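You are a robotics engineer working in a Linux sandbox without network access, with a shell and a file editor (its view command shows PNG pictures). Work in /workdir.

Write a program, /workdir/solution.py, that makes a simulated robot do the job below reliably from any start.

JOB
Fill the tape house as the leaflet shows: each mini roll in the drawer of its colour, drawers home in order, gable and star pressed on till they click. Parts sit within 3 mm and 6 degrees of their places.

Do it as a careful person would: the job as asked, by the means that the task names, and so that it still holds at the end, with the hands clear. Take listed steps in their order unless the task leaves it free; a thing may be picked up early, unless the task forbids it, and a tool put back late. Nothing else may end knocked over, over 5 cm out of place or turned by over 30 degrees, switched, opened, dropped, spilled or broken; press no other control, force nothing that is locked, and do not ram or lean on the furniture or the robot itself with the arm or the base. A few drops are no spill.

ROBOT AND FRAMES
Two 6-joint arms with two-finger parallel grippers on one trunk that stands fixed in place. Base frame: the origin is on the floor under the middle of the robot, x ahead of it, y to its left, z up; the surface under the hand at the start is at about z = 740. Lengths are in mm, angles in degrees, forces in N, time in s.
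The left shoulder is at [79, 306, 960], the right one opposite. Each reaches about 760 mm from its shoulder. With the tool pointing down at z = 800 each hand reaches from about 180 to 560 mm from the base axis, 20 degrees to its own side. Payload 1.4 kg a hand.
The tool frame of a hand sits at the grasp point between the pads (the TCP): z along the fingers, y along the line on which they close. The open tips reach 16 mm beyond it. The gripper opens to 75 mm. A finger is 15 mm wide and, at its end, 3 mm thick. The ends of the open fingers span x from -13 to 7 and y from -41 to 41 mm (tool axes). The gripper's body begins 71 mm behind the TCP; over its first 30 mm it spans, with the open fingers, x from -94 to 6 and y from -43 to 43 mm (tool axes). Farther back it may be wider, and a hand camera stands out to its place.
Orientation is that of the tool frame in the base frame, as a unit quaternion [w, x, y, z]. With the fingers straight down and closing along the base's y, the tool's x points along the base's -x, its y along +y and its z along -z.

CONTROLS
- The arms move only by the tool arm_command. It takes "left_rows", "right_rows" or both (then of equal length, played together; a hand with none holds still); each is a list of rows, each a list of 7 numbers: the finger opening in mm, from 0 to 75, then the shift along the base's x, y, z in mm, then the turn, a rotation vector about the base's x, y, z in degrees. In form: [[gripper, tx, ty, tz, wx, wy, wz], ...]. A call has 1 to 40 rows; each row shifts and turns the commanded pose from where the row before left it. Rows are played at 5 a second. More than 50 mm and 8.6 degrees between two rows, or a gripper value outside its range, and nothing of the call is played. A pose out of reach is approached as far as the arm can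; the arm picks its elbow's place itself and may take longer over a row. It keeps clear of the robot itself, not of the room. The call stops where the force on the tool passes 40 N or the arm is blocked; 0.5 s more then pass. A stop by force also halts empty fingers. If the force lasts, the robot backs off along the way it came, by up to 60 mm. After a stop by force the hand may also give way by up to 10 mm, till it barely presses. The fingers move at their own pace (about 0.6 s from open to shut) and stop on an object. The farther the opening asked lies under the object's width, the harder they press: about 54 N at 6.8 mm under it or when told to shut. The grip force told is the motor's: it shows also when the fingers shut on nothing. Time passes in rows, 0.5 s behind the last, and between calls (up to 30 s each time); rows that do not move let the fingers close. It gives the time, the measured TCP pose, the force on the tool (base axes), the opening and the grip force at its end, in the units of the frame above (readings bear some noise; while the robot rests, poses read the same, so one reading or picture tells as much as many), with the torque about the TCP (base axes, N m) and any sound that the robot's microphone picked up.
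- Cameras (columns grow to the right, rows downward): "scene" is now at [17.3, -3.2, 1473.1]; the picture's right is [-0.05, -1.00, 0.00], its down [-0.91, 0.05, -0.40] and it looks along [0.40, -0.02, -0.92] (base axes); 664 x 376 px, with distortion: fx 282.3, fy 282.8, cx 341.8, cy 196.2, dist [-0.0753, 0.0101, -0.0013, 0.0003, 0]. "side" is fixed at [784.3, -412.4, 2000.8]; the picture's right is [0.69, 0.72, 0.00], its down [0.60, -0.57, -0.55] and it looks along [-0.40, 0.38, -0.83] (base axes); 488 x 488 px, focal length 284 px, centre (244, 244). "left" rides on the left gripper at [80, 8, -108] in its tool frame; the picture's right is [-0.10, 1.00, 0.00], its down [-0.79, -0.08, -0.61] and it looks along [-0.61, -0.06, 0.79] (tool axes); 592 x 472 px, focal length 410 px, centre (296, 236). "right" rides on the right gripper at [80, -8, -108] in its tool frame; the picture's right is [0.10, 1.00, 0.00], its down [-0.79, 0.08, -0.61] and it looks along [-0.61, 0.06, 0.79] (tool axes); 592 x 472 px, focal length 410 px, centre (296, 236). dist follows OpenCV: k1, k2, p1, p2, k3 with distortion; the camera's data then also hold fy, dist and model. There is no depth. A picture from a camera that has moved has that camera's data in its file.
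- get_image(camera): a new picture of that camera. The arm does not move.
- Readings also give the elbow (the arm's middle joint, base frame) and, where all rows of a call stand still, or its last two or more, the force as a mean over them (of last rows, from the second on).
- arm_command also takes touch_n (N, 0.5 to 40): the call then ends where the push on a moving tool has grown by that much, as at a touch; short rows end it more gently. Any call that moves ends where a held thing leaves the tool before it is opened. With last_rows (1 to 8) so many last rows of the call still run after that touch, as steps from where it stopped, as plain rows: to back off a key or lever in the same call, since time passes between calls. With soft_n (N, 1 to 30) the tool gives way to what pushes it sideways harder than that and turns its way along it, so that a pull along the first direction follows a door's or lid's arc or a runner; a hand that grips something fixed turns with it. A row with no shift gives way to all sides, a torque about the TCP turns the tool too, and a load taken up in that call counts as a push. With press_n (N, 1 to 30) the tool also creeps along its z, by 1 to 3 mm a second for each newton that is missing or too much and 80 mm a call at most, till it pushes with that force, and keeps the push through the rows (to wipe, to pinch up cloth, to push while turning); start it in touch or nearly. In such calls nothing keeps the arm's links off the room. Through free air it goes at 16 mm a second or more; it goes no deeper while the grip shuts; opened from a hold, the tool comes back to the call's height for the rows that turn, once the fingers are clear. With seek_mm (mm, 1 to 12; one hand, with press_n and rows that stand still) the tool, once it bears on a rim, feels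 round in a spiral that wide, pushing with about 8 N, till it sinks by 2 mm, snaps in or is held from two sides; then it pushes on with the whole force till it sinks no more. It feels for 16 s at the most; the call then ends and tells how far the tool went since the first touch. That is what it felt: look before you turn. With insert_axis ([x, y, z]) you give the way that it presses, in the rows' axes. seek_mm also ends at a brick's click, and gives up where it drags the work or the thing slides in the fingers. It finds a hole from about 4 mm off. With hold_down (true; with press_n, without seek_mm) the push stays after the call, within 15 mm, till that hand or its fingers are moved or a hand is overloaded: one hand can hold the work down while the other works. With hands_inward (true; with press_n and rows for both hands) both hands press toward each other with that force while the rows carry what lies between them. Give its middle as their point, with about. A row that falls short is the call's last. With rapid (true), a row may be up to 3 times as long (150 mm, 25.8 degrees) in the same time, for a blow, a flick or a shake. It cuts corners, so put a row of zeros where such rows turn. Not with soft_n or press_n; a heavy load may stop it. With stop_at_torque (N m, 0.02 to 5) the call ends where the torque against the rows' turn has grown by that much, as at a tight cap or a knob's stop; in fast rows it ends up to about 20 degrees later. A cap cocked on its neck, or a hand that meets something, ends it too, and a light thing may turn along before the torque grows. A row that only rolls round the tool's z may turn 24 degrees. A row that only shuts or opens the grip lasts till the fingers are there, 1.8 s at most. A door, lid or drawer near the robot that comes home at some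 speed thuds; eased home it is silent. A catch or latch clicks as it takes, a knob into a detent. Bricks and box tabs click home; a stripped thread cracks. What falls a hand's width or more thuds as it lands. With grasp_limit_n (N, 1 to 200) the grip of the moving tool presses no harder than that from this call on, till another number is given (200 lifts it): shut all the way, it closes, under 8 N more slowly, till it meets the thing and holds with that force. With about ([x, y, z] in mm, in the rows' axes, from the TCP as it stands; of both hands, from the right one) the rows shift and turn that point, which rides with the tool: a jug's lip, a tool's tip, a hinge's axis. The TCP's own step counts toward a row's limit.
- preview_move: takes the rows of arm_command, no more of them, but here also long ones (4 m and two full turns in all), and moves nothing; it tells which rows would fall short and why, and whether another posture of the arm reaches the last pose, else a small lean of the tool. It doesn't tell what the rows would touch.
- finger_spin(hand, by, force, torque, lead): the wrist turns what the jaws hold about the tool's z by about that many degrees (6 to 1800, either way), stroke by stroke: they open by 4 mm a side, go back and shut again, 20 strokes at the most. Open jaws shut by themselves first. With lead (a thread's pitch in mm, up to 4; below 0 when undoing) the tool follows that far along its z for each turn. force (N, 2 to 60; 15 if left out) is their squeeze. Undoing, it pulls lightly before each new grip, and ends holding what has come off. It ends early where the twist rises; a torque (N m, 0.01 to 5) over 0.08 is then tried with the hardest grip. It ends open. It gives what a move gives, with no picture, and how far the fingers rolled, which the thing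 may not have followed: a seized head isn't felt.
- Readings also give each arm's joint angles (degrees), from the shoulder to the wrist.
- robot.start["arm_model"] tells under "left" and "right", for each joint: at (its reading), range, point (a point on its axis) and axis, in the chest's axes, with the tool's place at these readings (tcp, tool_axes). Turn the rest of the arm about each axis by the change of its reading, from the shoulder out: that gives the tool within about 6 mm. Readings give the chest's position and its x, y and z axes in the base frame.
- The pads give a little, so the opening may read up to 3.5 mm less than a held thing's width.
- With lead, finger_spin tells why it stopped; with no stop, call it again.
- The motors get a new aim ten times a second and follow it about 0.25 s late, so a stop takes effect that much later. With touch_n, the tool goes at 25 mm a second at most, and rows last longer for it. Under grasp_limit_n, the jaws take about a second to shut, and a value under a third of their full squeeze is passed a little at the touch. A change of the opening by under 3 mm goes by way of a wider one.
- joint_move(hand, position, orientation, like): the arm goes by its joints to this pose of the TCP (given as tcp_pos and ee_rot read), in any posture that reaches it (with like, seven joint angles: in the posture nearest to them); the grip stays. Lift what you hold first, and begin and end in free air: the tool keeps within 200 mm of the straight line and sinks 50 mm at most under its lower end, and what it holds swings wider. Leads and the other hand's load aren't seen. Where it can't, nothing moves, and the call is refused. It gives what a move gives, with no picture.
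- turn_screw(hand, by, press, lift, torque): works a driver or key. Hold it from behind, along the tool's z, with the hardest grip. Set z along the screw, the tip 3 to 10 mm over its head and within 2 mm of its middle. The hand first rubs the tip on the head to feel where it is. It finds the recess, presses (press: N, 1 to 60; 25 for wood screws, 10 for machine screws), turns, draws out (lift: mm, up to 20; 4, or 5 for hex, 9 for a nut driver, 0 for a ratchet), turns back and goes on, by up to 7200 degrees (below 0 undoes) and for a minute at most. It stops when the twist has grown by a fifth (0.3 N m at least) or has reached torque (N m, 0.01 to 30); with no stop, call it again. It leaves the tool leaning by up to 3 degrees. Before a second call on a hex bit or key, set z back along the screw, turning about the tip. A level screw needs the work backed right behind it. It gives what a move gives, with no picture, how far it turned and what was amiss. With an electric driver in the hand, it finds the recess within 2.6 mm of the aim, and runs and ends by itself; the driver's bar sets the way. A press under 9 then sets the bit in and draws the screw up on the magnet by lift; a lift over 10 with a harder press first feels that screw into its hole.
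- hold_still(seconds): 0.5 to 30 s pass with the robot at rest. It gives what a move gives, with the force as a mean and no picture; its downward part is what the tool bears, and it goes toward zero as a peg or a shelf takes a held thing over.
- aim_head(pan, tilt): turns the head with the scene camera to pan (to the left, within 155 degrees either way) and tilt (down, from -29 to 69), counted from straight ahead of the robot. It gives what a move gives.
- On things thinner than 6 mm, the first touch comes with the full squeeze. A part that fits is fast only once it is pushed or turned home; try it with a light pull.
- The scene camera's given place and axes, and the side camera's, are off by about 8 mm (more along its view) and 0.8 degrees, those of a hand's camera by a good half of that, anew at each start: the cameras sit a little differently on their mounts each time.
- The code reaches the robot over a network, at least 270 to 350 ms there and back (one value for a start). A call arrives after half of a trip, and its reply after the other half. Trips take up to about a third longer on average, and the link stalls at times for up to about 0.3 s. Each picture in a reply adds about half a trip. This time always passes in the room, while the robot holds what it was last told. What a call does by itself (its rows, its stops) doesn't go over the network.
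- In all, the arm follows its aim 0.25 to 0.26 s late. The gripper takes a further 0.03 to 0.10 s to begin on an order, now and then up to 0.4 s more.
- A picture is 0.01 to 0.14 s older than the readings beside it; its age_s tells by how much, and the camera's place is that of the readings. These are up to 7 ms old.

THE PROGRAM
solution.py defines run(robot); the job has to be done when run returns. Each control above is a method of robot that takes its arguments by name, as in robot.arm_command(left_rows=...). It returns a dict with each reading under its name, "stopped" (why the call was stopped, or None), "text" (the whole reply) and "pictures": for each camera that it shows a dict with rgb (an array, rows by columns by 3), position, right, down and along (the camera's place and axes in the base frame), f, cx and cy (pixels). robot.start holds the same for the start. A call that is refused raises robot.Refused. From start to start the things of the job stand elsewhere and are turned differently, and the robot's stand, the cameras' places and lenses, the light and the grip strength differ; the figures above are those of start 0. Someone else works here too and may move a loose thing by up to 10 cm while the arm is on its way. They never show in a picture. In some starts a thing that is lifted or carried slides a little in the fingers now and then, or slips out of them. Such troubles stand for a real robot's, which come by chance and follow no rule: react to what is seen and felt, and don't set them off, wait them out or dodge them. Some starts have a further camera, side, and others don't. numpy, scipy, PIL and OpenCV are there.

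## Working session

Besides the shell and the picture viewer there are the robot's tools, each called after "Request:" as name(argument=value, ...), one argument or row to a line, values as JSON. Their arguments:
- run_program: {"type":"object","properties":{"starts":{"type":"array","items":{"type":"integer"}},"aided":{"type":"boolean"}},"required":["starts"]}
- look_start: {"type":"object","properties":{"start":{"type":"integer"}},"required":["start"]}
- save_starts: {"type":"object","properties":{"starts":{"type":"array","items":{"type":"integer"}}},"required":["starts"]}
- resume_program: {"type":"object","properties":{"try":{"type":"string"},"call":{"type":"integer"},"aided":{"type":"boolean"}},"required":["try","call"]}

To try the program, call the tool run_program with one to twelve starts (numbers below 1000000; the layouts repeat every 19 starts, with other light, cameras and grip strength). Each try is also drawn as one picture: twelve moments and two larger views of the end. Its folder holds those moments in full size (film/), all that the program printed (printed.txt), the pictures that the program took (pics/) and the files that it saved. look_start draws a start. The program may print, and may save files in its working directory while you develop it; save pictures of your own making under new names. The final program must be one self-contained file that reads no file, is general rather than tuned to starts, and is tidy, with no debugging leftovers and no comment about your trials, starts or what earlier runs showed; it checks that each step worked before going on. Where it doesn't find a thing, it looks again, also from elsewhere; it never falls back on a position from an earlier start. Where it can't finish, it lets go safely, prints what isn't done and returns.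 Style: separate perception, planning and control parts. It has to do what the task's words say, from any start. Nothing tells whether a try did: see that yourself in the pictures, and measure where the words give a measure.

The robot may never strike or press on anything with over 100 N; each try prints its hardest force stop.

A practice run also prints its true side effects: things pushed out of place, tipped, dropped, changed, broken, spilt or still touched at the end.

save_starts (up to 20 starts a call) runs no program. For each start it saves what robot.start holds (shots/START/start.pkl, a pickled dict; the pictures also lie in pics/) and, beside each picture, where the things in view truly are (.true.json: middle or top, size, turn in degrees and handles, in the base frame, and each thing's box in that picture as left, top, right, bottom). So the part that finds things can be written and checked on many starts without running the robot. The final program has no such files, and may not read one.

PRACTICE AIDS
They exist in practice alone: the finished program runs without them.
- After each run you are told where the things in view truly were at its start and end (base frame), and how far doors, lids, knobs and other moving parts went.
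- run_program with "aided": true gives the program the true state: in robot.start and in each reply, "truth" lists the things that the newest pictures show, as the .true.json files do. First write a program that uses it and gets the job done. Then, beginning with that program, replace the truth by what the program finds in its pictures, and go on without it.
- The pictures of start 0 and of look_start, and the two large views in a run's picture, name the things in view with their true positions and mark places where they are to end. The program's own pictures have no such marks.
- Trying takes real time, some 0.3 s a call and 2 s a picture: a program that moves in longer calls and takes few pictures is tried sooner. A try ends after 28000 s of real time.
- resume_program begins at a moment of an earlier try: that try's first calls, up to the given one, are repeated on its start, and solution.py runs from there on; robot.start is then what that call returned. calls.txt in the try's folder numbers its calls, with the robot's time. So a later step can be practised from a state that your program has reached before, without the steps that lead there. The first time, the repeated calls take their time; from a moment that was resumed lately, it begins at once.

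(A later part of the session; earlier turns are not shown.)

```bash
cd /workdir/dev; grep -v 'str err' ../runs/015_start16/notes.txt | awk -F'[][ ]' '$2>=215' | cut -c1-170 | head -24; echo; awk -F'[][ ]' '$2>=258 && $2<300' ../runs/019_start10/notes.txt | cut -c1-170 | head -40; cat sh1.py
```

```text
[215 359]    see white drawer 0.36/1.00 m0
[215 359] clasp left white drawer Grasp(w48 tilt33)
[218 363]    see white drawer 0.52/0.93 m0 [ 1.  -0.   0.1  0.   0.5  0. ]
[218 363] enter left house 1
[220 366]    see house 0.59/0.66 m0 white drawer 0.50/0.93 m0 [ 0.9 -0.1  0.1  0.   0.6  0. ]
[222 368]    see house 0.55/0.69 m0 white drawer 0.51/0.93 m0 [ 0.8 -0.1  0.1  0.   0.6  0. ]
[223 370]    nudge [-0.9  1.6 -0.1] -> [-0.9  0.4 -0.2] J [6]
[224 370]    see house 0.57/0.71 m0 white drawer 0.50/0.93 m0 [ 0.7 -0.1  0.1  0.   0.7  0. ]
[227 382]    see house 0.59/0.72 m0 white drawer 0.53/0.75 m0 [ 0.6 -0.1  0.1  0.   0.7 -0. ]
[229 388]    see house 0.59/0.72 m0 white drawer 0.57/0.64 m0 [ 0.5 -0.1  0.1  0.   0.7 -0. ]
[229 388] release left 60.0
[230 390] push_home left house white drawer
[232 395] !! the left arm stopped: stopped in row 1 (left hand): the held thing left the tool; the commanded pose is now the measured one
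[232 395] stow white
[232 395] push_home left house white drawer
[235 397]    see house 0.57/0.83 m0 white drawer 0.55/0.65 m0 [ 0.5 -0.1  0.3 -0.   0.9  0.6]
[238 402]    see house 0.60/0.82 m0 white drawer 0.50/0.65 m0 [-0.4 -0.1  0.2  0.2  0.8 -0.8]
[238 402] stow green
[238 402] fill green
[238 402] fetch green roll
[238 402] pick right green roll Grasp(w35 tilt30)
[241 412]    see green roll 0.56/1.00 m0
[243 415]    see green roll 0.54/1.00 m0
[245 417]    see green roll 0.64/1.00 m0

[258 468]    nudge [ 0.5 -1.   1. ] -> [-0.9 -1.3 -0.7] J [1, 2, 3, 4, 5, 6]
[259 468]    see white drawer 0.67/0.78 m0
[260 470]    nudge [-0.5 -1.8 -0.8] -> [-0.5 -0.5 -1.1] J [1, 2, 3, 4, 5, 6]
[261 470]    see white drawer 0.71/0.78 m0
[262 472]    nudge [-0.2 -0.7 -1.2] -> [-0.7 -0.3 -1.2] J [1, 2, 3, 4, 5, 6]
[263 472]    see white drawer 0.69/0.78 m0
[266 477]    str err [ 1.4 -1.   0.7 -0.3  0.1  0.1] w0.2
[268 477] !! the white roll does not show where it should
[268 477]    see white drawer 0.56/0.94 m0 white roll None m7 [0. 0. 0. 0. 0. 0.]
[268 477] stow white
[268 477] bring_house
[268 477] slide house Move(left c1 w56 tilt15 -> [440.  20.] yaw0 [])
[271 488]    see house 0.66/0.69 m0
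[272 490]    str err [-1.5 -2.   0.   0.   0.2  0.2] w74.3
[273 490]    see house 0.67/0.71 m0
[274 493]    nudge [-1.4 -3.2 -0.3] -> [-2.5  0.8 -3.9] J [1, 2, 3, 4, 5, 6]
[275 493]    see house 0.64/0.63 m0
[275 493] clasp left house Grasp(w56 tilt15)
[277 497] release left 75.0
[279 501]    str err [ 0.7  1.1 -0.6  0.2  0.3 -0. ] w75.1
[281 501]    see house 0.65/0.69 m0
[281 501] fill white
[281 501]    off_aim [0. 0.]
[281 501] pick left white drawer Grasp(w48 tilt33)
[283 508]    see white drawer 0.52/1.00 m0
[284 510]    str err [-0.7  0.   2.1  0.2  0.  -0.1] w67.9
[285 510]    see white drawer 0.48/1.00 m0
[285 510] clasp left white drawer Grasp(w48 tilt33)
[287 515]    str err [ 0.9 -1.1  1.1 -0.1 -0.1  0. ] w47.1
[288 515]    see white drawer 0.60/0.92 m0 [ -0.9  -0.3 -11.7   0.1   5.5  -0.2]
[288 515] run
[290 518]    see house 0.61/0.76 m0 white drawer 0.63/0.93 m0 [ -2.8  -0.2 -14.   -0.2  10.2   0.3]
[291 522]    str err [-0.2  0.6 -1.9  0.3  0.3 -0.1] w46.9
[292 522]    see house 0.60/0.80 m0 white drawer 0.63/0.94 m0 [ -3.3  -0.1 -13.9  -0.2  10.3   0.4]
[293 524]    nudge [-0.6  0.6 -2.3] -> [-1.5 -0.1 -1.6] J [1, 2, 3, 4, 5, 6]
[294 524]    see house 0.60/0.80 m0 white drawer 0.64/0.94 m0 [ -3.4  -0.1 -13.9  -0.2  10.4   0.5]
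[295 526]    nudge [-1.3 -0.  -1.6] -> [-0.4  0.2 -0.3] J [1, 2, 3, 4, 5, 6]
[296 526]    see house 0.61/0.78 m0 white drawer 0.61/0.94 m0 [ -3.5  -0.1 -13.9  -0.2  10.4   0.5]
[297 529]    str err [ 0.3  0.  -0.6  0.3 -0.1  0.1] w46.9
[298 529]    see house 0.60/0.80 m0 white drawer 0.62/0.94 m0 [ -3.6  -0.1 -13.9  -0.2  10.5   0.6]
# show pictures at calls with model overlay: sh1.py run n1 n2 ... [-n] (-n: use current solution.py)
from replay import *
import lib
run=sys.argv[1];ns=[int(a) for a in sys.argv[2:] if a.isdigit()];ims=[];sc=float(os.environ.get('SC',1.3));crop=eval(os.environ.get('CROP','None'))
def setup(G):
    ob=G['World'].observe
    def observe(s,arm,pic,wanted=()):
        v=ob(s,arm,pic,wanted)
        if G['R'].n in ns:
            ims.append(lib.draw(pic,[(t.shape,v.guess(t)) for t in s.things],sc,crop,screens=v.hands()))
            print(G['R'].n,[(G['NOUNS'][t.shape],t.colour,round(t.sighting.support,2) if t.sighting else None,t.missed) for t in s.things if v.coverage(t)>3])
        return v
    G['World'].observe=observe
G=replay(run,max(ns)+1,src='/workdir/solution.py' if '-n' in sys.argv else None,setup=setup,quiet=True)
lib.tile(ims,min(len(ims),int(os.environ.get('COLS',2))))
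```

```bash
cd /workdir/dev; awk -F'[][ ]' '$2>=232 && $2<258' ../runs/019_start10/notes.txt | grep -v 'str err' | cut -c1-150 | head -40; SC=0.8 COLS=3 python3 sh1.py ../runs/019_start10 251 255 263 267 285 288 | cut -c1-150
```

```text
[232 432]    nudge [ 0.4  1.7 -1.7] -> [-0.3  0.6 -0.6] J [1, 2, 3, 4, 5, 6]
[233 432]    see white roll 0.49/1.00 m0
[233 432] clasp right white roll Grasp(w35 tilt0)
[236 436]    see white roll 0.54/0.94 m0 [ 0.   0.2  1.  -0.   0.1 -0. ]
[236 436] drop_in right white drawer 59.99999999999999
[238 441]    see white drawer 0.67/0.72 m0 white roll 0.58/0.93 m0 [-0.   0.4  1.1  0.2  0.1 -0. ]
[240 444]    see white drawer 0.61/0.70 m0 white roll 0.58/0.93 m0 [-0.   0.4  1.1  0.3  0.2 -0. ]
[241 446]    nudge [-1.2  1.1 -1. ] -> [-1.1  0.7 -1.4] J [1, 2, 3, 4, 5, 6]
[242 446]    see white drawer 0.51/0.69 m0 white roll 0.58/0.93 m0 [-0.   0.4  1.2  0.3  0.2  0. ]
[243 448]    nudge [-1.3  1.5 -1.3] -> [-0.7 -0.4 -1.8] J [1, 2, 3, 4, 5, 6]
[244 448]    see white drawer 0.62/0.67 m0 white roll 0.58/0.93 m0 [-0.   0.5  1.2  0.3  0.2  0. ]
[245 450]    nudge [-0.9 -0.2 -1.7] -> [-2.3  0.  -0.8] J [1, 2, 3, 4, 5, 6]
[246 450]    see white drawer 0.56/0.67 m0 white roll 0.55/0.93 m0 [-0.   0.5  1.3  0.4  0.2 -0. ]
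[247 453]    nudge [-2.4  0.5 -0.6] -> [-2.6  1.6 -0.4] J [1, 2, 3, 4, 5, 6]
[248 453]    see white drawer 0.59/0.69 m0 white roll 0.55/0.93 m0 [-0.1  0.5  1.3  0.4  0.2  0. ]
[249 455]    nudge [-2.7  2.  -0.3] -> [-2.9  1.7 -0.5] J [1, 2, 3, 4, 5, 6]
[250 455]    see white drawer 0.60/0.69 m0 white roll 0.56/0.93 m0 [-0.1  0.6  1.4  0.4  0.3 -0. ]
[250 455] release right 47.0
[253 458]    see white drawer 0.69/0.90 m0 white roll 0.53/0.94 m0 [-1.5  0.8  0.1 -0.  -0.1  0. ]
[253 458]    off_aim [-1.5  0.8]
[253 458]    off_aim [-1.5  0.8]
[253 458] centre right white roll
[255 463]    see white drawer 0.69/0.86 m0
[257 466]    see white drawer 0.67/0.78 m0
255 [('roll', 'red', None, 0), ('roll', 'yellow', None, 0), ('drawer', 'orange', None, 0), ('roll', 'green', None, 0), ('drawer', 'red', None, 0), ('d
263 [('roll', 'red', None, 0), ('roll', 'yellow', None, 0), ('drawer', 'orange', None, 0), ('roll', 'green', None, 0), ('drawer', 'red', None, 0), ('d
267 [('roll', 'red', None, 0), ('roll', 'yellow', None, 0), ('drawer', 'orange', None, 0), ('roll', 'green', None, 0), ('drawer', 'red', None, 0), ('d
285 [('roll', 'red', None, 0), ('drawer', 'orange', None, 0), ('roll', 'purple', None, 0), ('roll', 'pink', None, 0), ('roll', 'blue', None, 0), ('dra
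288 [('roll', 'red', None, 0), ('drawer', 'orange', None, 0), ('roll', 'purple', None, 0), ('roll', 'pink', None, 0), ('roll', 'blue', None, 0), ('dra
```

View /workdir/v/a.png

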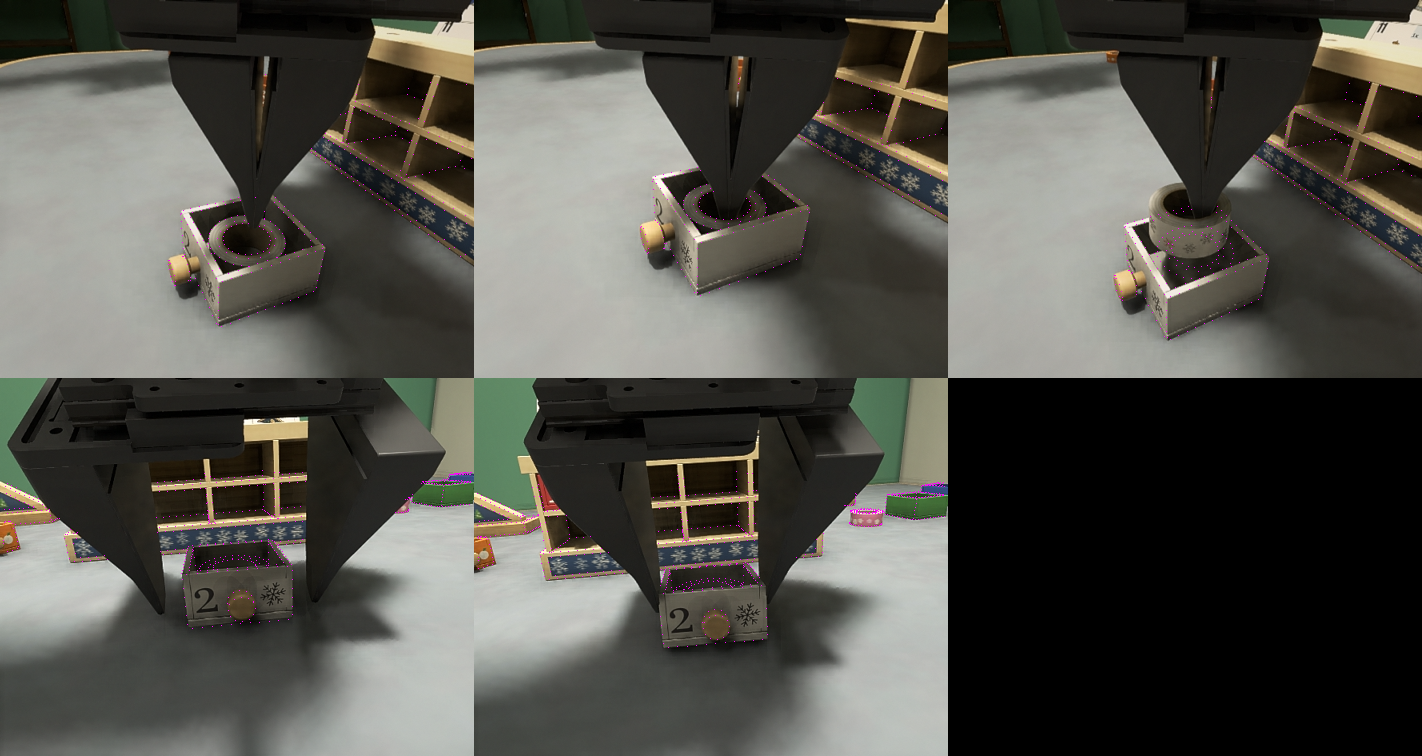

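```bash
cd /workdir/dev; python3 - <<'E'
from lib import *
for t in (0,6,12,20,28):
    print(t,[round(dipped(pointing(0,t),19.5,d)[1],1) for d in (3,4,5,6,7,8,9,10)])
E
for r in ../runs/018_start18 ../runs/019_start*; do echo -n "${r##*_} "; grep -E 'off_aim|centre |drop_in' $r/notes.txt | sed -E 's/^\[[0-9 ]*\] *//; s/off_aim //; s/drop_in.*/|/; s/centre.*/C/' | uniq | tr '\n' ' '; echo; done
```

```text
0 [np.float64(9.1), np.float64(9.3), np.float64(9.9), np.float64(9.9), np.float64(10.5), np.float64(10.9), np.float64(11.1), np.float64(11.5)]
6 [np.float64(8.5), np.float64(8.7), np.float64(9.0), np.float64(9.5), np.float64(10.0), np.float64(10.4), np.float64(10.6), np.float64(11.0)]
12 [np.float64(7.6), np.float64(8.5), np.float64(9.0), np.float64(9.2), np.float64(9.5), np.float64(9.9), np.float64(10.1), np.float64(10.5)]
20 [np.float64(5.0), np.float64(6.6), np.float64(8.3), np.float64(8.8), np.float64(9.2), np.float64(9.6), np.float64(9.9), np.float64(9.9)]
28 [np.float64(3.8), np.float64(5.1), np.float64(6.5), np.float64(8.0), np.float64(8.3), np.float64(9.3), np.float64(9.7), np.float64(10.1)]
start18 | 
start0 | [0.3 0.5] | [ 0.3 -0.2] 
start1 | [-0.8  0.4] | [0.4 1. ] 
start10 | [ 0.4 -1. ] | [-1.5  0.8] C [0. 0.] 
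start11 | [-0.1  1.3] | [ 1.5 -1. ] C [-0.9 -0.6] 
start13 | [-1.4 -0.6] C [-0.1  0. ] | [-2.3 -1.3] C [-0.3 -1. ] 
start14 
start16 | [ 0.9 -1.9] C [ 0.6 -1.6] C [-5.  -3.2] C | [ 1.2 -0.1] 
start18 | [-0.1 -1.4] | [0.4 2. ] C [-0.2  0.7] 
start3 | [-1.5 -0.4] C [-1.4 -1.1] C [-0.6 -0.6] | [ 1.2 -0.3] 
start5 | [-0.2  0.4] | [-0.4 -1.1] 
start6 
start7 
```

```bash
cd /workdir/dev; python3 - <<'E'
from m2 import *
import glob
for r in sorted(glob.glob('../runs/019_start*')):
    L=logs(r)
    for k,(n,kw,d) in enumerate(L):
        for h in('left','right'):
            if h+'_rows' in kw and kw[h+'_rows'][-1][0]==12.0:
                print(r[-7:],k,d[h+'_gripper_width'],d[h+'_grip_force'],L[k+1][2][h+'_gripper_width'],'dz',np.subtract(d[h+'_tcp_pos'],[x for x in L[:k] if h+'_tcp_pos' in x[2]][-1][2][h+'_tcp_pos']))
E
awk -F'[][ ]' '$2>=150 && $2<200' ../runs/019_start16/notes.txt | grep -n -B1 -A16 'centre' | grep -v 'see white drawer' | cut -c1-140 | head -50
```

```text
start10 264 8.6 0.0 0.2 dz [-0.2  0.2  0. ]
start11 243 8.7 0.1 0.7 dz [-0.1  0.   0. ]
start13 153 9.4 0.1 0.0 dz [-0.1  0.1  0. ]
start13 261 10.6 0.1 0.0 dz [-0.4  0.4  0. ]
start16 137 11.7 0.2 0.0 dz [2.2 0.7 0.7]
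start16 157 11.9 0.1 0.0 dz [1.5 0.2 0. ]
start16 172 8.9 0.0 0.0 dz [ 0.5 -0.3  0.9]
start18 168 9.5 0.2 0.0 dz [-0.1 -0.2 -0.4]
_start3 159 10.0 0.1 0.3 dz [-0.3 -0.2 -0.5]
_start3 167 9.3 0.0 0.1 dz [-0.2  0.   0. ]
11-[160 245]    off_aim [-5.  -3.2]
12:[160 245] centre left red roll
13-[163 253]    see red drawer 0.63/0.89 m0
14-[164 255]    str err [ 1.2 -0.9  4.4  0.1 -0.1 -0.1] w0.1
15-[165 255]    see red drawer 0.56/0.84 m0
16-[166 257]    nudge [ 1.1 -0.8  4.4] -> [-1.  -0.7 -3.4] J [1, 2, 3, 4, 5, 6]
17-[167 257]    see red drawer 0.61/0.79 m0
18-[168 259]    nudge [-2.5  0.3 -4.6] -> [-1.1  0.7 -2.2] J [1, 2, 3, 4, 5, 6]
19-[169 259]    see red drawer 0.64/0.78 m0
20-[170 261]    nudge [-1.7  0.7 -3. ] -> [-0.3  0.1 -0.7] J [1, 2, 3, 4, 5, 6]
21-[171 261]    see red drawer 0.62/0.81 m0
22-[174 266]    str err [-0.4  0.4 -1.9  0.1  0.1 -0.2] w0.0
23-[175 266]    see red drawer 0.63/0.87 m0 red roll 0.57/0.80 m0 [-0.4 -1.6 -0.   0.1  0.   0. ]
24-[175 266] pick left red drawer Grasp(w48 tilt33)
25-[177 270]    see red drawer 0.48/0.92 m0
26-[178 273]    str err [ 0.3  0.4  0.3 -0.1 -0.2 -0.1] w68.4
27-[179 273]    see red drawer 0.47/1.00 m0
28-[179 273] clasp left red drawer Grasp(w48 tilt33)
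```

```bash
cd /workdir/dev; for s in 3 16 1; do echo "== $s"; grep -B3 -A2 '!!' ../runs/019_start$s/notes.txt | cut -c1-150 | head -34; done; cat src/45_estimate.py | sed -n '60,129p'
```

```text
== 3
[109 202]    nudge [0.  2.  0.2] -> [2.1 0.4 0.3] J [1, 2, 3, 4, 5, 6]
[110 202]    see red drawer 0.47/0.79 m0 red roll 0.60/0.93 m0 [-0.1 -0.1  0.5  0.7  0.3 -0. ]
[111 204]    nudge [1.7 3.  0.1] -> [ 2.1 -1.2 -0.8] J [1, 2, 3, 4, 5, 6]
[113 204] !! the red drawer does not show where it should
[113 204]    see red drawer None m7 red roll 0.61/0.95 m0 [-0.1 -0.   0.6  0.7  0.2  0. ]
[113 204] set_down left
--
[280 482]    see gable's rest None m0
[281 484]    str err [-0.9  1.  -0.4  0.3  0.2  0.1] w0.0
[283 490]    str err [-0.5 -1.9 -0.6 -0.   0.1 -0.2] w0.0
[286 490] !! the gable's rest does not show where it should
[286 490]    see gable's rest None m5
[286 490] find gable's rest
--
[294 503]    see gable's rest None m0
[295 505]    str err [-0.7  0.9 -0.5  0.3 -0.   0.2] w0.0
[297 509]    str err [ 0.  -1.  -0.1 -0.1 -0.   0.1] w0.0
[300 509] !! the gable's rest does not show where it should
[300 509]    see gable's rest None m5
[300 509] find gable's rest
== 16
[198 310]    see house 0.63/0.68 m0
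[199 313]    str err [-3.   0.2 -0.4  0.4  0.1 -0.2] w26.5
[200 316]    str err [ 0.9  0.3  0.2 -0.1 -0.6 -0. ] w70.4
[202 316] !! the red drawer does not show where it should
[202 316]    see house 0.60/0.84 m0 red drawer None m5 [0. 0. 0. 0. 0. 0.]
[202 316] stow red
--
[242 386]    nudge [ 2.4 -0.3  2.1] -> [3.6 0.6 2.3] J [1, 2, 3, 4, 5, 6]
[244 386]    see white drawer 0.41/0.77 m0 white roll 0.50/0.96 m0 [ 0.3  0.   4.4  1.1 -0.7  0. ]
[245 389]    nudge [-2.6 -0.4  2.2] -> [ 1.5 -0.4  2.5] J [1, 2, 3, 4, 5, 6]
[247 389] !! the white drawer does not show where it should
[247 389]    see white drawer None m7 white roll 0.44/0.96 m0 [ 0.3  0.   4.4  1.2 -0.7  0. ]
[247 389] set_down left
--
[316 496]    see gable's rest None m0
[317 498]    str err [-1.6  0.1 -1.1 -0.4  0.2 -0. ] w0.0
[319 506]    str err [ 0.   0.7  0.1 -0.   0.   0.1] w0.0
[322 506] !! the gable's rest does not show where it should
[322 506]    see gable's rest None m5
[322 506] find gable's rest
--
[328 518]    see gable's rest None m0
[329 520]    str err [-2.4 -0.1  1.9 -0.2  0.2 -0.1] w0.0
[331 527]    str err [-1.7 -0.5 -0.1  0.  -0.   0. ] w0.0
[334 527] !! the gable's rest does not show where it should
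[334 527]    see gable's rest None m5
[334 527] find gable's rest
== 1
[173 291] carry_out white drawer Move(left c56 w48 tilt0 -> [343. -41.] yaw27 [])
[173 291] pick left white drawer Grasp(w48 tilt0)
[175 296]    see white drawer 0.80/0.54 m0
[175 296] !! the white drawer has moved
[175 296] stow white
[175 296] bring_house
--
[275 458]    see gable's rest 0.62/0.27 m0
[276 460]    str err [ 3.   0.9  9.7  0.  -0.8  0.1] w0.1
[278 465]    str err [ 0.7 -0.3 -1.5  0.  -0.  -0. ] w0.1
[281 465] !! the gable's rest does not show where it should
[281 465]    see gable's rest None m8
[281 465] find gable's rest
--
[295 491]    str err [-0.5 -1.2  0.2 -0.1 -0.   0.2] w0.1
[298 491]    see gable's rest 0.57/0.21 m0
[298 491] pick left gable Grasp(w16 tilt30) 22.0
[301 498] !! the gable does not show where it should
[301 498]    see gable None m6 [ 0.4 -0.2 -3.1  0.2 -1.7 -0.4]
[301 498] put_back gable's rest
        self.shape, self.estimate, self.slot = shape, estimate, slot
        self.name = None
        self.play = sliding(4.0, 4.0)
        self.bearer, self.seat = None, np.eye(4)
        self.tints, self.side_votes = [], np.zeros(4)
        self.sighting = None
        self.seen = self.missed = 0

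    def __str__(self):
        return f"{self.colour} {NOUNS[self.shape]}" if self.shape in SMALL else NOUNS[self.shape]

    def put(self, bearer, seat, deviations, play=None):
        """Gives it a new bearer. Its play is how it may move there unnoticed."""
        self.bearer, self.seat = bearer, seat
        self.play = sliding(4.0, 4.0) if play is None else play
        self.estimate.fade(self.slot, 0.0, self.apparent(deviations))

    def put_on_table(self, place, deviations):
        self.put(None, upright(*place[:2, 3], TABLE, yaw_of(place)), deviations)

    def loosen(self, deviations):
        self.estimate.loosen(self.slot, self.apparent(deviations))

    @contextlib.contextmanager
    def supposed(self, place):
        """For planning: lets a thing on the table seem to stand elsewhere for a while."""
        seat, self.seat = self.seat, place @ inverse(from_step(self.estimate.mean[self.slot]))
        yield
        self.seat = seat

    def apparent(self, deviations):
        """A roll's turn about its axis does not show."""
        return deviations * (1, 1, 1, 1, 1, self.shape is not ROLL)

    def spin(self, angle):
        """Renames the sides of a thing that looks the same when turned by this angle."""
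        spun = turn("z", angle)
        change = step_map(inverse(spun))
        self.seat = self.seat @ spun
        self.estimate.mean[self.slot] = change @ self.estimate.mean[self.slot]
        self.estimate.spread[self.slot] = change @ self.estimate.spread[self.slot]
        self.estimate.spread[:, self.slot] = self.estimate.spread[:, self.slot] @ change.T
        self.side_votes = np.roll(self.side_votes, -round(angle / 90))

    @property
    def place(self):
        """The pose in the bearer's frame."""
        return self.seat @ from_step(self.estimate.mean[self.slot])

    @property
    def pose(self):
        return self.bearer.pose @ self.place if self.bearer else self.place

    @property
    def root(self):
        """What it moves with: itself, a thing on the table or an arm."""
        return self.bearer.root if isinstance(self.bearer, Thing) else self.bearer or self

    @property
    def colour(self):
        """The nearest colour, however pale it shows."""
        if self.name in COLOURS or not self.tints:
            return self.name if self.shape in SMALL else None
        tint = np.median(self.tints, axis=0)
        fullness = (TINTS @ tint / (TINTS ** 2).sum(axis=1)).clip(0.45, 1.05)
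        return COLOURS[np.linalg.norm(tint - fullness[:, None] * TINTS, axis=1).argmin()]

    def rates(self):
        own = self.estimate.columns(self.slot, step_map(self.pose))
        return own + self.bearer.rates() if self.bearer else own
```

```bash
cd /workdir/dev; SC=0.8 COLS=2 python3 sh1.py ../runs/019_start3 108 112 | cut -c1-10; cp ../v/a.png /tmp/x1.png;  SC=0.8 COLS=4 python3 sh1.py ../runs/019_start16 196 201 244 246 | cut -c1-10; python3 - <<'E'
import cv2,numpy as np
a=cv2.imread('/tmp/x1.png');b=cv2.imread('/workdir/v/a.png');w=a.shape[1]//2
cv2.imwrite('/workdir/v/a.png',np.vstack([np.hstack([a,b[:,:w]]),b[:,w:4*w]]))
E
sed -n '1,215p' src/40_vision.py
```

```text
108 [('rol
112 [('rol
201 [('rol
244 [('rol
246 [('rol
# =============================================================================
# Perception: edges in a hand camera's picture, matched with the shapes
# =============================================================================

def edge_grain(slope_x, slope_y):
    """How clearly edges run in which direction, as vectors at twice their normals' angle."""
    xx, yy, xy = (np.einsum("ijk,ijk->ij", a, b)
                  for a, b in ((slope_x, slope_x), (slope_y, slope_y), (slope_x, slope_y)))
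    strength = xx + yy + CLEAR_EDGE ** 2
    return np.dstack([(xx - yy) / strength, 2 * xy / strength])


def blurred(image, width):
    return cv2.GaussianBlur(image, (0, 0), width)


def doubled(normals):
    return np.c_[normals[:, 0] ** 2 - normals[:, 1] ** 2, 2 * normals[:, 0] * normals[:, 1]]


def slopes(image):
    return cv2.Scharr(image, -1, 1, 0, scale=1 / 32), cv2.Scharr(image, -1, 0, 1, scale=1 / 32)


CLEAR_EDGE = 0.03
EDGE_NOISE = 1.2
TONE_MIX = np.array([[0.4, 0.45, 0.15], [1.0, -1.0, 0.0], [-0.5, -0.5, 1.0]], np.float32)


def camera_of(data):
    return pose(data["position"], np.array([data["right"], data["down"], data["along"]]).T)


class Picture:
    """A hand camera's picture. Poses given to it are in the camera's frame."""

    def __init__(self, data):
        self.rgb = np.ascontiguousarray(data["rgb"])
        self.focal = data["f"]
        self.centre = np.array([data["cx"], data["cy"]]) - 0.5
        self.size = np.array(self.rgb.shape[1::-1])
        self.tone = cv2.transform(cv2.log(blurred(self.rgb.astype(np.float32), 0.7) + 20), TONE_MIX)
        self.slopes = slopes(self.tone)

    def grains(self):
        """The edge grain, blurred much and little."""
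        grain = edge_grain(*self.slopes)
        return blurred(grain, 2.0), blurred(grain, 0.6)

    def pixels(self, points):
        return points[..., :2] / np.maximum(points[..., 2:], 1.0) * self.focal + self.centre

    def at(self, image, pixels):
        return cv2.remap(image, pixels[None].astype(np.float32), None, cv2.INTER_LINEAR)[0]

    def sees(self, points, screens):
        """Which points lie in the picture, behind none of the screens (shapes with poses)."""
        pixels = self.pixels(points)
        seen = (points[:, 2] > 20) & (pixels > 3).all(axis=1) & (pixels < self.size - 4).all(axis=1)
        for shape, place in screens:
            centre = carry(place, shape.solids.centre)
            share = (points @ centre / (points ** 2).sum(axis=1)).clip(0, 1)
            near = seen & (np.linalg.norm(points * share[:, None] - centre, axis=1) < shape.solids.radius)
            if near.any():
                back = inverse(place)
                seen[near] = ~shape.solids.hides(carry(back, points[near]), back[:3, 3])
        return seen

    def lines(self, points, directions):
        """For edge points: their pixels, their normals, and how much of their length shows."""
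        pixels = self.pixels(points)
        along = self.pixels(points + 0.1 * directions) - pixels
        length = np.linalg.norm(along, axis=1) + 1e-9
        return pixels, np.c_[-along[:, 1], along[:, 0]] / length[:, None], 10 * length * points[:, 2] / self.focal

    def edge_offsets(self, pixels, normals, reach):
        """The way along each normal to the likeliest edge, and that edge's clarity from 0 to 1."""
        steps = np.linspace(-reach - 1, reach + 1, 4 * math.ceil(reach) + 5)
        spots = (pixels[:, None] + steps[:, None] * normals[:, None]).astype(np.float32)
        slope_x, slope_y = (cv2.remap(s, spots, None, cv2.INTER_CUBIC) for s in self.slopes)
        nx, ny = normals.T[:, :, None, None].astype(np.float32)
        across = np.sqrt(((slope_x * nx + slope_y * ny) ** 2).sum(axis=2))
        along = np.sqrt(((slope_y * nx - slope_x * ny) ** 2).sum(axis=2))[:, 1:-1]
        middle = across[:, 1:-1]
        peak = (middle >= across[:, :-2]) & (middle > across[:, 2:]) & (middle > 1.5 * along)
        clarity = peak * middle ** 2 / (middle ** 2 + (0.7 * CLEAR_EDGE) ** 2)
        rows = np.arange(len(pixels))
        best = (clarity * np.exp(-0.5 * (steps[1:-1] / (0.6 * reach)) ** 2)).argmax(axis=1)
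        before, top, after = (across[rows, best + k] for k in range(3))
        refinement = ((after - before) / np.maximum(2 * top - before - after, 1e-9)).clip(-1, 1)
        return steps[best + 1] + refinement * (steps[1] - steps[0]) / 2, clarity[rows, best]

    def contrast(self, channel, high, low, hidden):
        """For each row of point pairs, how plainly a channel is higher at the one than at the other."""
        values, clear = [], True
        for points in (high, low):
            pixels = self.pixels(points).astype(np.float32)
            values.append(cv2.remap(channel, pixels, None, cv2.INTER_LINEAR))
            clear &= (cv2.remap(1 - hidden, pixels, None, cv2.INTER_NEAREST) > 0) & (points[..., 2] > 50)
        return (clear * (((values[0] - values[1]) / 0.25).clip(0, 1) - 0.4)).sum(axis=1)

    def silhouettes(self, screens, grow):
        mask = np.zeros(self.rgb.shape[:2], np.uint8)
        for shape, place in screens:
            for corners in shape.bulk.corners:
                points = carry(place, corners)
                if (points[:, 2] > 5).all():
                    cv2.fillConvexPoly(mask, cv2.convexHull(self.pixels(points).astype(np.int32)), 1)
        return cv2.dilate(mask, np.ones((2 * grow + 1,) * 2, np.uint8))


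class Sighting:
    """A shape fitted to a picture's edges, starting from a guess with a 6 x 6 spread.

    Support is the share of its edges that were found; balance is the same for its worst direction.
    """

    def __init__(self, picture, shape, guess, spread, screens):
        self.picture, self.shape, self.screens = picture, shape, screens
        self.guess = self.pose = guess
        self.spread = spread + 1e-6 * np.eye(6)
        self.information, self.pull = np.zeros((6, 6)), np.zeros(6)
        self.weights = np.zeros(0)
        self.support = self.evidence = self.balance = 0.0
        self.distance = np.linalg.norm(carry(guess, shape.solids.centre))
        self.coarseness = max(1.0, 0.4 * picture.focal / self.distance)
        self.find_shown()
        if len(self.shown) >= 16:
            self.search()
            self.refine()

    def project(self, chosen):
        points = carry(self.pose, self.shape.points[chosen])
        return points, *self.picture.lines(points, self.shape.directions[chosen] @ self.pose[:3, :3].T)

    def find_shown(self):
        """Notes which edge points show, and what share they are of those that face the camera."""
        points, _, _, length = self.project(slice(None))
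        facing = (length > 0.25) & ~self.shape.solids.hides(self.shape.points, inverse(self.pose)[:3, 3])
        self.shown = np.flatnonzero(facing)[self.picture.sees(points[facing], self.screens)]
        self.share = len(self.shown) / max(1, facing.sum())

    def rates(self, chosen, points, normals):
        """Pixels along each normal for a unit step of the shape in its own frame."""
        slope = np.c_[normals, -(normals * points[:, :2]).sum(axis=1) / points[:, 2]]
        slope = slope * self.picture.focal / points[:, 2:] @ self.pose[:3, :3]
        return np.c_[slope, np.radians(np.cross(self.shape.points[chosen], slope))]

    def search(self):
        """Tries poses all over the spread, where that is wider than an edge's reach."""
        chosen = self.shown[::max(1, len(self.shown) // 90)]
        points, pixels, normals, _ = self.project(chosen)
        root = np.linalg.cholesky(self.spread)
        moves = np.stack([self.rates(chosen, points, np.tile(axis, (len(chosen), 1))) @ root for axis in np.eye(2)], 1)
        width = np.sqrt((moves ** 2).sum(axis=(1, 2)).mean())
        if width < 1.2:
            return
        dice = np.random.default_rng(0)
        tries = np.vstack([np.zeros(6), 1.3 * dice.normal(size=(int(min(4000, 150 + 40 * width ** 2)), 6))])
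        moves, pixels, wanted = (np.float32(a) for a in (moves.reshape(-1, 6).T, pixels, doubled(normals).ravel()))
        coarse, fine = self.picture.grains
        for grain, scatter in ((coarse, 0.5), (coarse, 0.3), (fine, 0.2), (fine, 0.1), (fine, 0.0)):
            spots = pixels + (np.float32(tries) @ moves).reshape(len(tries), -1, 2)
            fits = cv2.remap(grain, spots, None, cv2.INTER_LINEAR).reshape(len(tries), -1) @ wanted / len(chosen)
            best = tries[np.argsort(0.002 * (tries ** 2).sum(axis=1) - fits)[:12]]
            tries = np.vstack([best, np.repeat(best, 20, axis=0) + scatter * dice.normal(size=(240, 6))])
        self.pose = self.pose @ from_step(root @ best[0])

    def refine(self):
        stiffness = np.linalg.inv(self.spread)
        coarseness = self.coarseness
        for reach in (3.5, 3.0, 2.5, 2.0, 2.0):
            if reach in (3.5, 2.5):
                self.find_shown()
                if len(self.shown) < 16:
                    self.support = self.evidence = 0.0
                    return
            points, pixels, normals, _ = self.project(self.shown)
            offsets, clarity = self.picture.edge_offsets(pixels, normals, reach * coarseness)
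            self.weights = clarity / (1 + (offsets / (0.5 * reach * coarseness)) ** 2) ** 2
            rates = self.rates(self.shown, points, normals) / coarseness
            self.information = rates.T @ (rates * self.weights[:, None])
            self.pull = rates.T @ (self.weights * offsets / coarseness)
            strayed = to_step(inverse(self.guess) @ self.pose)
            step = np.linalg.solve(self.information + stiffness, self.pull - stiffness @ strayed)
            self.pose = self.pose @ from_step(step)
            self.pull -= self.information @ step
        self.support, self.evidence = self.weights.mean(), self.weights.sum()
        possible = rates[:, :2].T @ rates[:, :2] + 0.1 * np.eye(2)
        self.balance = np.linalg.eigvals(np.linalg.solve(possible, self.information[:2, :2])).real.min()

    def measurement(self, guess):
        """As a linear measurement of the step from a guess: its rates, its value and its noise."""
        values, vectors = np.linalg.eigh(self.information)
        roots, vectors = np.sqrt(values[values > 1e-3]), vectors[:, values > 1e-3].T
        rates = roots[:, None] * vectors
        value = rates @ to_step(inverse(guess) @ self.pose) + vectors @ self.pull / roots
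        floor = np.repeat([0.15, 10.0 / self.shape.solids.radius], 3)
        return rates, value, EDGE_NOISE ** 2 * np.eye(len(roots)) + rates * floor ** 2 @ rates.T

    def knob_votes(self):
        """How well a drawer's knob shows on each of its four sides, from the present front on."""
        votes = np.zeros(4)
        knob = DRAWER.points[:, 0] < -25
        for k, place in enumerate(self.pose @ turn("z", 90.0 * np.arange(4))):
            points = carry(place, DRAWER.points[knob])
            pixels, normals, length = self.picture.lines(points, DRAWER.directions[knob] @ place[:3, :3].T)
            shown = self.picture.sees(points, [*self.screens, (DRAWER, place)]) & (length > 0.25)
            if shown.sum() > 3:
                offsets, clarity = self.picture.edge_offsets(pixels[shown], normals[shown], 2 * self.coarseness)
                votes[k] = (clarity / (1 + (offsets / self.coarseness) ** 2) ** 2 - 0.25).sum()
        return votes

    def colour(self):Traceback (most recent call last):
  File "<stdin>", line 3, in <module>
    return _nx.concatenate(arrs, 0, dtype=dtype, casting=casting)
           ~~~~~~~~~~~~~~~^^^^^^^^^^^^^^^^^^^^^^^^^^^^^^^^^^^^^^^
ValueError: all the input array dimensions except for the concatenation axis must match exactly, but along dimension 1, the array at index 0 has size 1422 and the array at index 1 has size 948
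```

View /workdir/v/a.png

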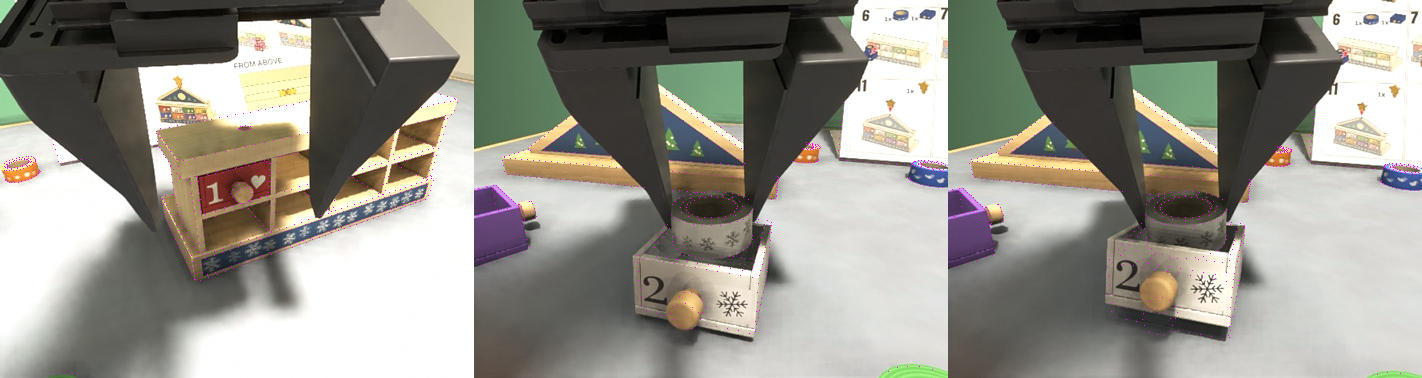

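```bash
cd /workdir/dev; cat > q4.py <<'E'
from m2 import *
import glob,sys
np.set_printoptions(precision=2,suppress=True,linewidth=200)
for run in sorted(sum((glob.glob('../runs/%s_start*'%p) for p in sys.argv[1:]),[])):
    L=logs(run)
    for h in('left','right'):
        C=Chain(1 if h=='left' else -1,[0,0,960.]);d=L[0][2];T=pose(d[h+'_tcp_pos'],quat(d[h+'_ee_rot']));X=[];q=C.solve(T)
        for name,kw,d in L[1:]:
            if h+'_rows' not in kw: continue
            A=[C.solve(T)]
            for r in kw[h+'_rows']: T=pose(T[:3,3]+r[1:4],Rotation.from_rotvec(r[4:],degrees=True).as_matrix()@T[:3,:3]);A.append(C.solve(T))
            if d['stopped'] or 'out of reach' in d['text']: break
            q0,q=q,C.sharpen(np.delete(d[h+'_joint angles'],2),d[h+'_tcp_pos'])
            A=np.array(A);s=np.sign(A[-1]-A[max(0,len(A)-4)]);ok=(np.abs(q-q0)>0.3)&(s==np.sign(q-q0))&(np.abs(A[-1]-A[max(0,len(A)-4)])>.05)
            X.append((A[-1]-q,s,ok,C.loads(q)))
        if len(X)<25: continue
        e,s,ok,g=map(np.array,zip(*X));o=[];sd=[];b=[]
        for j in range(6):
            p,n=e[ok[:,j]&(s[:,j]>0),j],e[ok[:,j]&(s[:,j]<0),j];o.append((np.median(p)-np.median(n))/2);b.append((np.median(p)+np.median(n))/2);sd.append(1.48*np.median(np.abs(np.r_[p-np.median(p),n-np.median(n)])))
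        print(run[8:].ljust(12),h[0],'%3d'%len(X),np.array(o),np.array(b),np.array(sd))
E
python3 q4.py 019 021 2>/dev/null
```

```text
019_start0   l  55 [0.35 0.85 0.41 0.4  0.28 0.37] [-0.17 -0.02  0.07 -0.15 -0.15 -0.07] [0.1  0.32 0.22 0.35 0.18 0.17]
019_start0   r  95 [0.29 0.78 0.39 0.3  0.38 0.51] [-0.12  0.16 -0.26  0.07 -0.26 -0.19] [0.16 0.3  0.47 0.52 0.21 0.22]
019_start1   l 116 [0.29 0.91 0.51 0.36 0.44 0.52] [ 0.05  0.02 -0.42  0.22 -0.03  0.03] [0.13 0.28 0.32 0.38 0.2  0.2 ]
019_start1   r  63 [0.32 0.91 0.41 0.41 0.42 0.43] [-0.03 -0.17  0.07 -0.04  0.03 -0.07] [0.12 0.23 0.3  0.28 0.17 0.15]
019_start10  l 164 [0.31 0.92 0.52 0.44 0.47 0.32] [-0.01 -0.35  0.21 -0.09  0.1   0.11] [0.18 0.45 0.54 0.46 0.23 0.27]
019_start10  r  75 [0.29 0.92 0.3  0.37 0.37 0.47] [ 0.02  0.1  -0.37  0.16 -0.1   0.08] [0.2  0.29 0.45 0.3  0.18 0.24]
019_start11  l  99 [0.34 0.84 0.51 0.44 0.37 0.45] [-0.03  0.12 -0.15 -0.13  0.03  0.04] [0.15 0.26 0.25 0.36 0.18 0.2 ]
019_start11  r  75 [0.23 0.88 0.49 0.47 0.35 0.4 ] [-0.08 -0.04 -0.12 -0.   -0.06 -0.1 ] [0.1  0.26 0.31 0.31 0.26 0.16]
019_start13  l 111 [0.23 0.81 0.45 0.4  0.37 0.33] [ 0.05 -0.05 -0.23  0.01  0.05 -0.06] [0.16 0.21 0.28 0.32 0.17 0.22]
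019_start13  r  85 [0.33 0.78 0.38 0.45 0.45 0.36] [ 0.02 -0.16  0.33 -0.27 -0.03  0.  ] [0.11 0.38 0.49 0.47 0.27 0.2 ]
019_start16  l 141 [0.24 0.82 0.51 0.49 0.29 0.45] [-0.03 -0.11  0.12 -0.2  -0.03  0.01] [0.11 0.3  0.34 0.31 0.21 0.19]
019_start16  r  48 [0.22 0.84 0.58 0.42 0.27 0.4 ] [ 0.01  0.01 -0.03  0.04 -0.06  0.11] [0.1  0.32 0.31 0.35 0.17 0.17]
019_start18  l 101 [0.26 0.88 0.59 0.36 0.35 0.39] [-0.07 -0.22 -0.16  0.07  0.14  0.14] [0.12 0.28 0.44 0.36 0.2  0.19]
019_start18  r  40 [0.29 0.86 0.53 0.32 0.4  0.59] [-0.03 -0.12  0.04  0.15 -0.01 -0.13] [0.05 0.29 0.4  0.4  0.1  0.23]
019_start3   l  84 [0.22 0.9  0.57 0.35 0.34 0.43] [ 0.03  0.04 -0.11 -0.06  0.17  0.16] [0.09 0.21 0.31 0.3  0.23 0.21]
019_start3   r  91 [0.24 0.79 0.49 0.42 0.36 0.4 ] [-0.03 -0.17  0.01 -0.08  0.13 -0.  ] [0.12 0.23 0.2  0.26 0.25 0.2 ]
019_start5   l 113 [0.28 0.79 0.49 0.35 0.35 0.41] [-0.06  0.15 -0.22 -0.17 -0.02  0.02] [0.18 0.29 0.3  0.3  0.21 0.16]
019_start5   r  36 [0.24 0.87 0.34 0.39 0.4  0.46] [ 0.01  0.   -0.12 -0.07 -0.06  0.01] [0.1  0.24 0.15 0.21 0.16 0.15]
021_start19  l  73 [0.25 0.96 0.46 0.41 0.26 0.33] [ 0.03  0.04 -0.24  0.02  0.04  0.06] [0.11 0.32 0.43 0.42 0.23 0.22]
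021_start19  r  35 [0.21 0.83 0.55 0.82 0.4  0.44] [ 0.08 -0.   -0.08 -0.46  0.07  0.1 ] [0.13 0.42 0.52 0.91 0.08 0.14]
021_start21  r  25 [0.29 0.62 0.26 0.31 0.48 0.44] [ 0.03 -0.1   0.07 -0.21  0.05  0.02] [0.1  0.48 0.55 0.2  0.16 0.17]
021_start23  l  96 [0.3  0.95 0.41 0.48 0.3  0.38] [ 0.01 -0.03 -0.14 -0.01 -0.04 -0.1 ] [0.11 0.2  0.35 0.32 0.17 0.17]
021_start23  r  48 [0.35 0.76 0.52 0.47 0.43 0.41] [-0.04  0.12 -0.21 -0.06 -0.05  0.08] [0.1  0.28 0.48 0.38 0.16 0.25]
021_start28  l  46 [0.27 0.87 0.45 0.43 0.32 0.42] [ 0.07  0.1  -0.49  0.11 -0.03 -0.06] [0.09 0.34 0.45 0.3  0.16 0.23]
021_start28  r  34 [0.34 0.77 0.46 0.24 0.28 0.25] [0.08 0.09 0.04 0.06 0.08 0.16] [0.22 0.34 0.5  0.47 0.22 0.13]
021_start29  l 100 [0.29 0.95 0.49 0.42 0.45 0.31] [ 0.02 -0.02 -0.27 -0.11 -0.1   0.03] [0.18 0.38 0.64 0.44 0.26 0.18]
021_start29  r  43 [0.27 0.83 0.42 0.43 0.35 0.46] [ 0.06 -0.07  0.24 -0.17 -0.01  0.14] [0.15 0.32 0.34 0.26 0.23 0.18]
021_start32  l 104 [0.26 0.99 0.43 0.41 0.46 0.38] [ 0.   -0.12  0.2  -0.17  0.02 -0.15] [0.1  0.41 0.47 0.42 0.23 0.18]
021_start32  r  42 [0.26 0.78 0.29 0.54 0.45 0.45] [-0.03 -0.26  0.15 -0.18 -0.09 -0.15] [0.13 0.21 0.25 0.4  0.18 0.18]
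021_start37  l  68 [0.32 1.04 0.56 0.41 0.38 0.39] [-0.03 -0.08 -0.37  0.25  0.01 -0.05] [0.15 0.28 0.27 0.32 0.26 0.14]
021_start37  r  25 [0.28 0.75 0.54 0.46 0.46 0.5 ] [ 0.02 -0.17 -0.06 -0.02  0.18  0.04] [0.16 0.45 0.46 0.37 0.09 0.13]
```

```bash
cd /workdir/dev; awk -F'[][ ]' '$2>=120 && $2<160 || $2>=222 && $2<247' ../runs/019_start16/notes.txt | cut -c1-130; echo;  awk -F'[][ ]' '$2>=96 && $2<113' ../runs/019_start3/notes.txt | cut -c1-130
```

```text
[120 194]    see red drawer 0.60/0.71 m0 red roll 0.62/0.91 m0 [-0.4  0.5  0.9  0.6  0.4 -0. ]
[120 194] release left 47.0
[122 197]    str err [ 0.4 -1.3 -0.4 -0.2 -0.1 -0. ] w46.9
[123 197]    see red drawer 0.64/0.93 m0 red roll 0.64/0.86 m0 [ 0.9 -1.9  0.1  0.   0.   0. ]
[123 197]    off_aim [ 0.9 -1.9]
[123 197]    off_aim [ 0.9 -1.9]
[123 197] centre right red roll
[126 207]    see red drawer 0.73/0.82 m0
[127 208]    nudge [-1.5  1.7 -1.2] -> [ 0.3  1.1 -1.6] J [1, 2, 3, 4, 5, 6]
[128 208]    see red drawer 0.73/0.82 m0
[129 211]    str err [ 1.3  2.2  5.6  0.3 -0.2  0.2] w0.8
[130 211]    see red drawer 0.70/0.81 m0
[131 213]    str err [ 1.5  3.   6.   0.5 -0.3  0. ] w0.8
[132 213]    see red drawer 0.69/0.81 m0
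[133 215]    str err [ 2.2  3.2  5.9  0.7 -0.5  0. ] w0.8
[134 215]    see red drawer 0.71/0.81 m0
[135 217]    str err [ 1.9  2.7  6.1  0.9 -0.6  0.1] w0.9
[136 217]    see red drawer 0.69/0.81 m0
[139 222]    str err [ 1.5  0.3 -2.1  0.3 -0.3 -0.1] w0.0
[140 222]    see red drawer 0.70/0.89 m0 red roll 0.64/0.78 m0 [ 0.6 -1.6 -0.   0.   0.   0. ]
[140 222]    off_aim [ 0.6 -1.6]
[140 222]    off_aim [ 0.6 -1.6]
[140 222] centre right red roll
[142 224]    see red drawer 0.74/0.83 m0
[143 226]    nudge [ 0.3 -0.5 -3.4] -> [ 0.2  0.1 -2.6] J [1, 2, 3, 4, 5, 6]
[144 226]    see red drawer 0.73/0.83 m0
[145 228]    nudge [-0.3  0.4 -2.7] -> [-1.  -0.5 -2.7] J [1, 2, 3, 4, 5, 6]
[146 228]    see red drawer 0.72/0.83 m0
[147 230]    nudge [-1.   0.  -2.4] -> [-0.6 -0.2 -2. ] J [1, 2, 3, 4, 5, 6]
[148 230]    see red drawer 0.73/0.83 m0
[149 234]    str err [ 0.8  2.3  3.7  0.5 -0.1  0.1] w0.0
[150 234]    see red drawer 0.70/0.81 m0
[151 236]    str err [ 1.5  2.6  5.2  0.6 -0.2  0.1] w0.0
[152 236]    see red drawer 0.64/0.81 m0
[153 238]    nudge [1.  2.4 5.2] -> [1.9 2.6 5. ] J [1, 2, 3, 4, 5, 6]
[154 238]    see red drawer 0.72/0.81 m0
[155 240]    nudge [0.6 1.9 5.1] -> [1.1 2.6 4.9] J [1, 2, 3, 4, 5, 6]
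[156 240]    see red drawer 0.71/0.80 m0
[159 245]    str err [ 0.2 -0.4 -2.8 -0.1 -0.2 -0.1] w0.0
[222 350]    str err [ 0.2  0.7 -1.5 -0.1 -0.1 -0.2] w55.3
[223 350]    see white roll 0.47/1.00 m0
[223 350] fetch white roll
[223 350] pick left white roll Grasp(w35 tilt30)
[226 360]    see white roll 0.56/1.00 m0
[227 362]    str err [-0.2  0.6 -2.1  0.4  0.4  0.1] w55.6
[228 362]    see white roll 0.53/1.00 m0
[229 365]    nudge [ 1.5  2.7 -3. ] -> [ 2.8 -2.2 -0.1] J [1, 2, 3, 4, 5, 6]
[230 365]    see white roll 0.47/1.00 m0
[230 365] clasp left white roll Grasp(w35 tilt30)
[232 369]    str err [ 0.1 -0.2 -0.9 -0.1 -0.1 -0. ] w33.5
[233 369]    see white roll 0.50/0.96 m0 [ 0.3 -0.1  4.2  0.6 -0.2 -0. ]
[233 369] drop_in left white drawer 59.99999999999999
[235 377]    see white drawer 0.62/0.86 m0 white roll 0.53/0.96 m0 [ 0.3 -0.   4.3  0.7 -0.4 -0. ]
[236 379]    nudge [-0.5  1.8  2.8] -> [-0.6  0.2  1.1] J [1, 2, 3, 4, 5, 6]
[237 379]    see white drawer 0.57/0.86 m0 white roll 0.54/0.96 m0 [ 0.3  0.   4.4  0.9 -0.5  0. ]
[238 382]    str err [ 1.5 -0.2  2.4 -0.1 -0.3  0. ] w33.5
[239 382]    see white drawer 0.59/0.79 m0 white roll 0.53/0.96 m0 [ 0.3  0.   4.4  1.  -0.5  0. ]
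[240 384]    nudge [ 1.7 -0.4  2.2] -> [ 2.1 -0.1  2.2] J [1, 2, 3, 4, 5, 6]
[241 384]    see white drawer 0.44/0.80 m0 white roll 0.52/0.96 m0 [ 0.3  0.   4.4  1.  -0.6 -0. ]
[242 386]    nudge [ 2.4 -0.3  2.1] -> [3.6 0.6 2.3] J [1, 2, 3, 4, 5, 6]
[244 386]    see white drawer 0.41/0.77 m0 white roll 0.50/0.96 m0 [ 0.3  0.   4.4  1.1 -0.7  0. ]
[245 389]    nudge [-2.6 -0.4  2.2] -> [ 1.5 -0.4  2.5] J [1, 2, 3, 4, 5, 6]

[96 175]    see red drawer 0.67/1.00 m0
[96 175] pick left red roll Grasp(w35 tilt0)
[99 185]    see red roll 0.65/1.00 m0
[100 187]    str err [ 0.9 -1.5 -0.1 -0.1 -0.  -0.1] w54.3
[101 187]    see red roll 0.67/1.00 m0
[101 187] clasp left red roll Grasp(w35 tilt0)
[103 191]    str err [-0.8 -0.1 -0.7  0.1  0.4 -0.1] w34.0
[104 191]    see red roll 0.66/0.95 m0 [ 0.  -0.2  0.3  0.3  0.2  0. ]
[104 191] drop_in left red drawer 0.0
[106 197]    see red drawer 0.62/0.71 m0 red roll 0.62/0.95 m0 [-0.  -0.2  0.4  0.5  0.3 -0. ]
[107 199]    str err [-0.8  0.3  0.5  0.6  0.4  0.1] w34.0
[108 199]    see red drawer 0.56/0.76 m0 red roll 0.62/0.95 m0 [-0.  -0.1  0.5  0.6  0.3 -0. ]
[109 202]    nudge [0.  2.  0.2] -> [2.1 0.4 0.3] J [1, 2, 3, 4, 5, 6]
[110 202]    see red drawer 0.47/0.79 m0 red roll 0.60/0.93 m0 [-0.1 -0.1  0.5  0.7  0.3 -0. ]
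[111 204]    nudge [1.7 3.  0.1] -> [ 2.1 -1.2 -0.8] J [1, 2, 3, 4, 5, 6]
```

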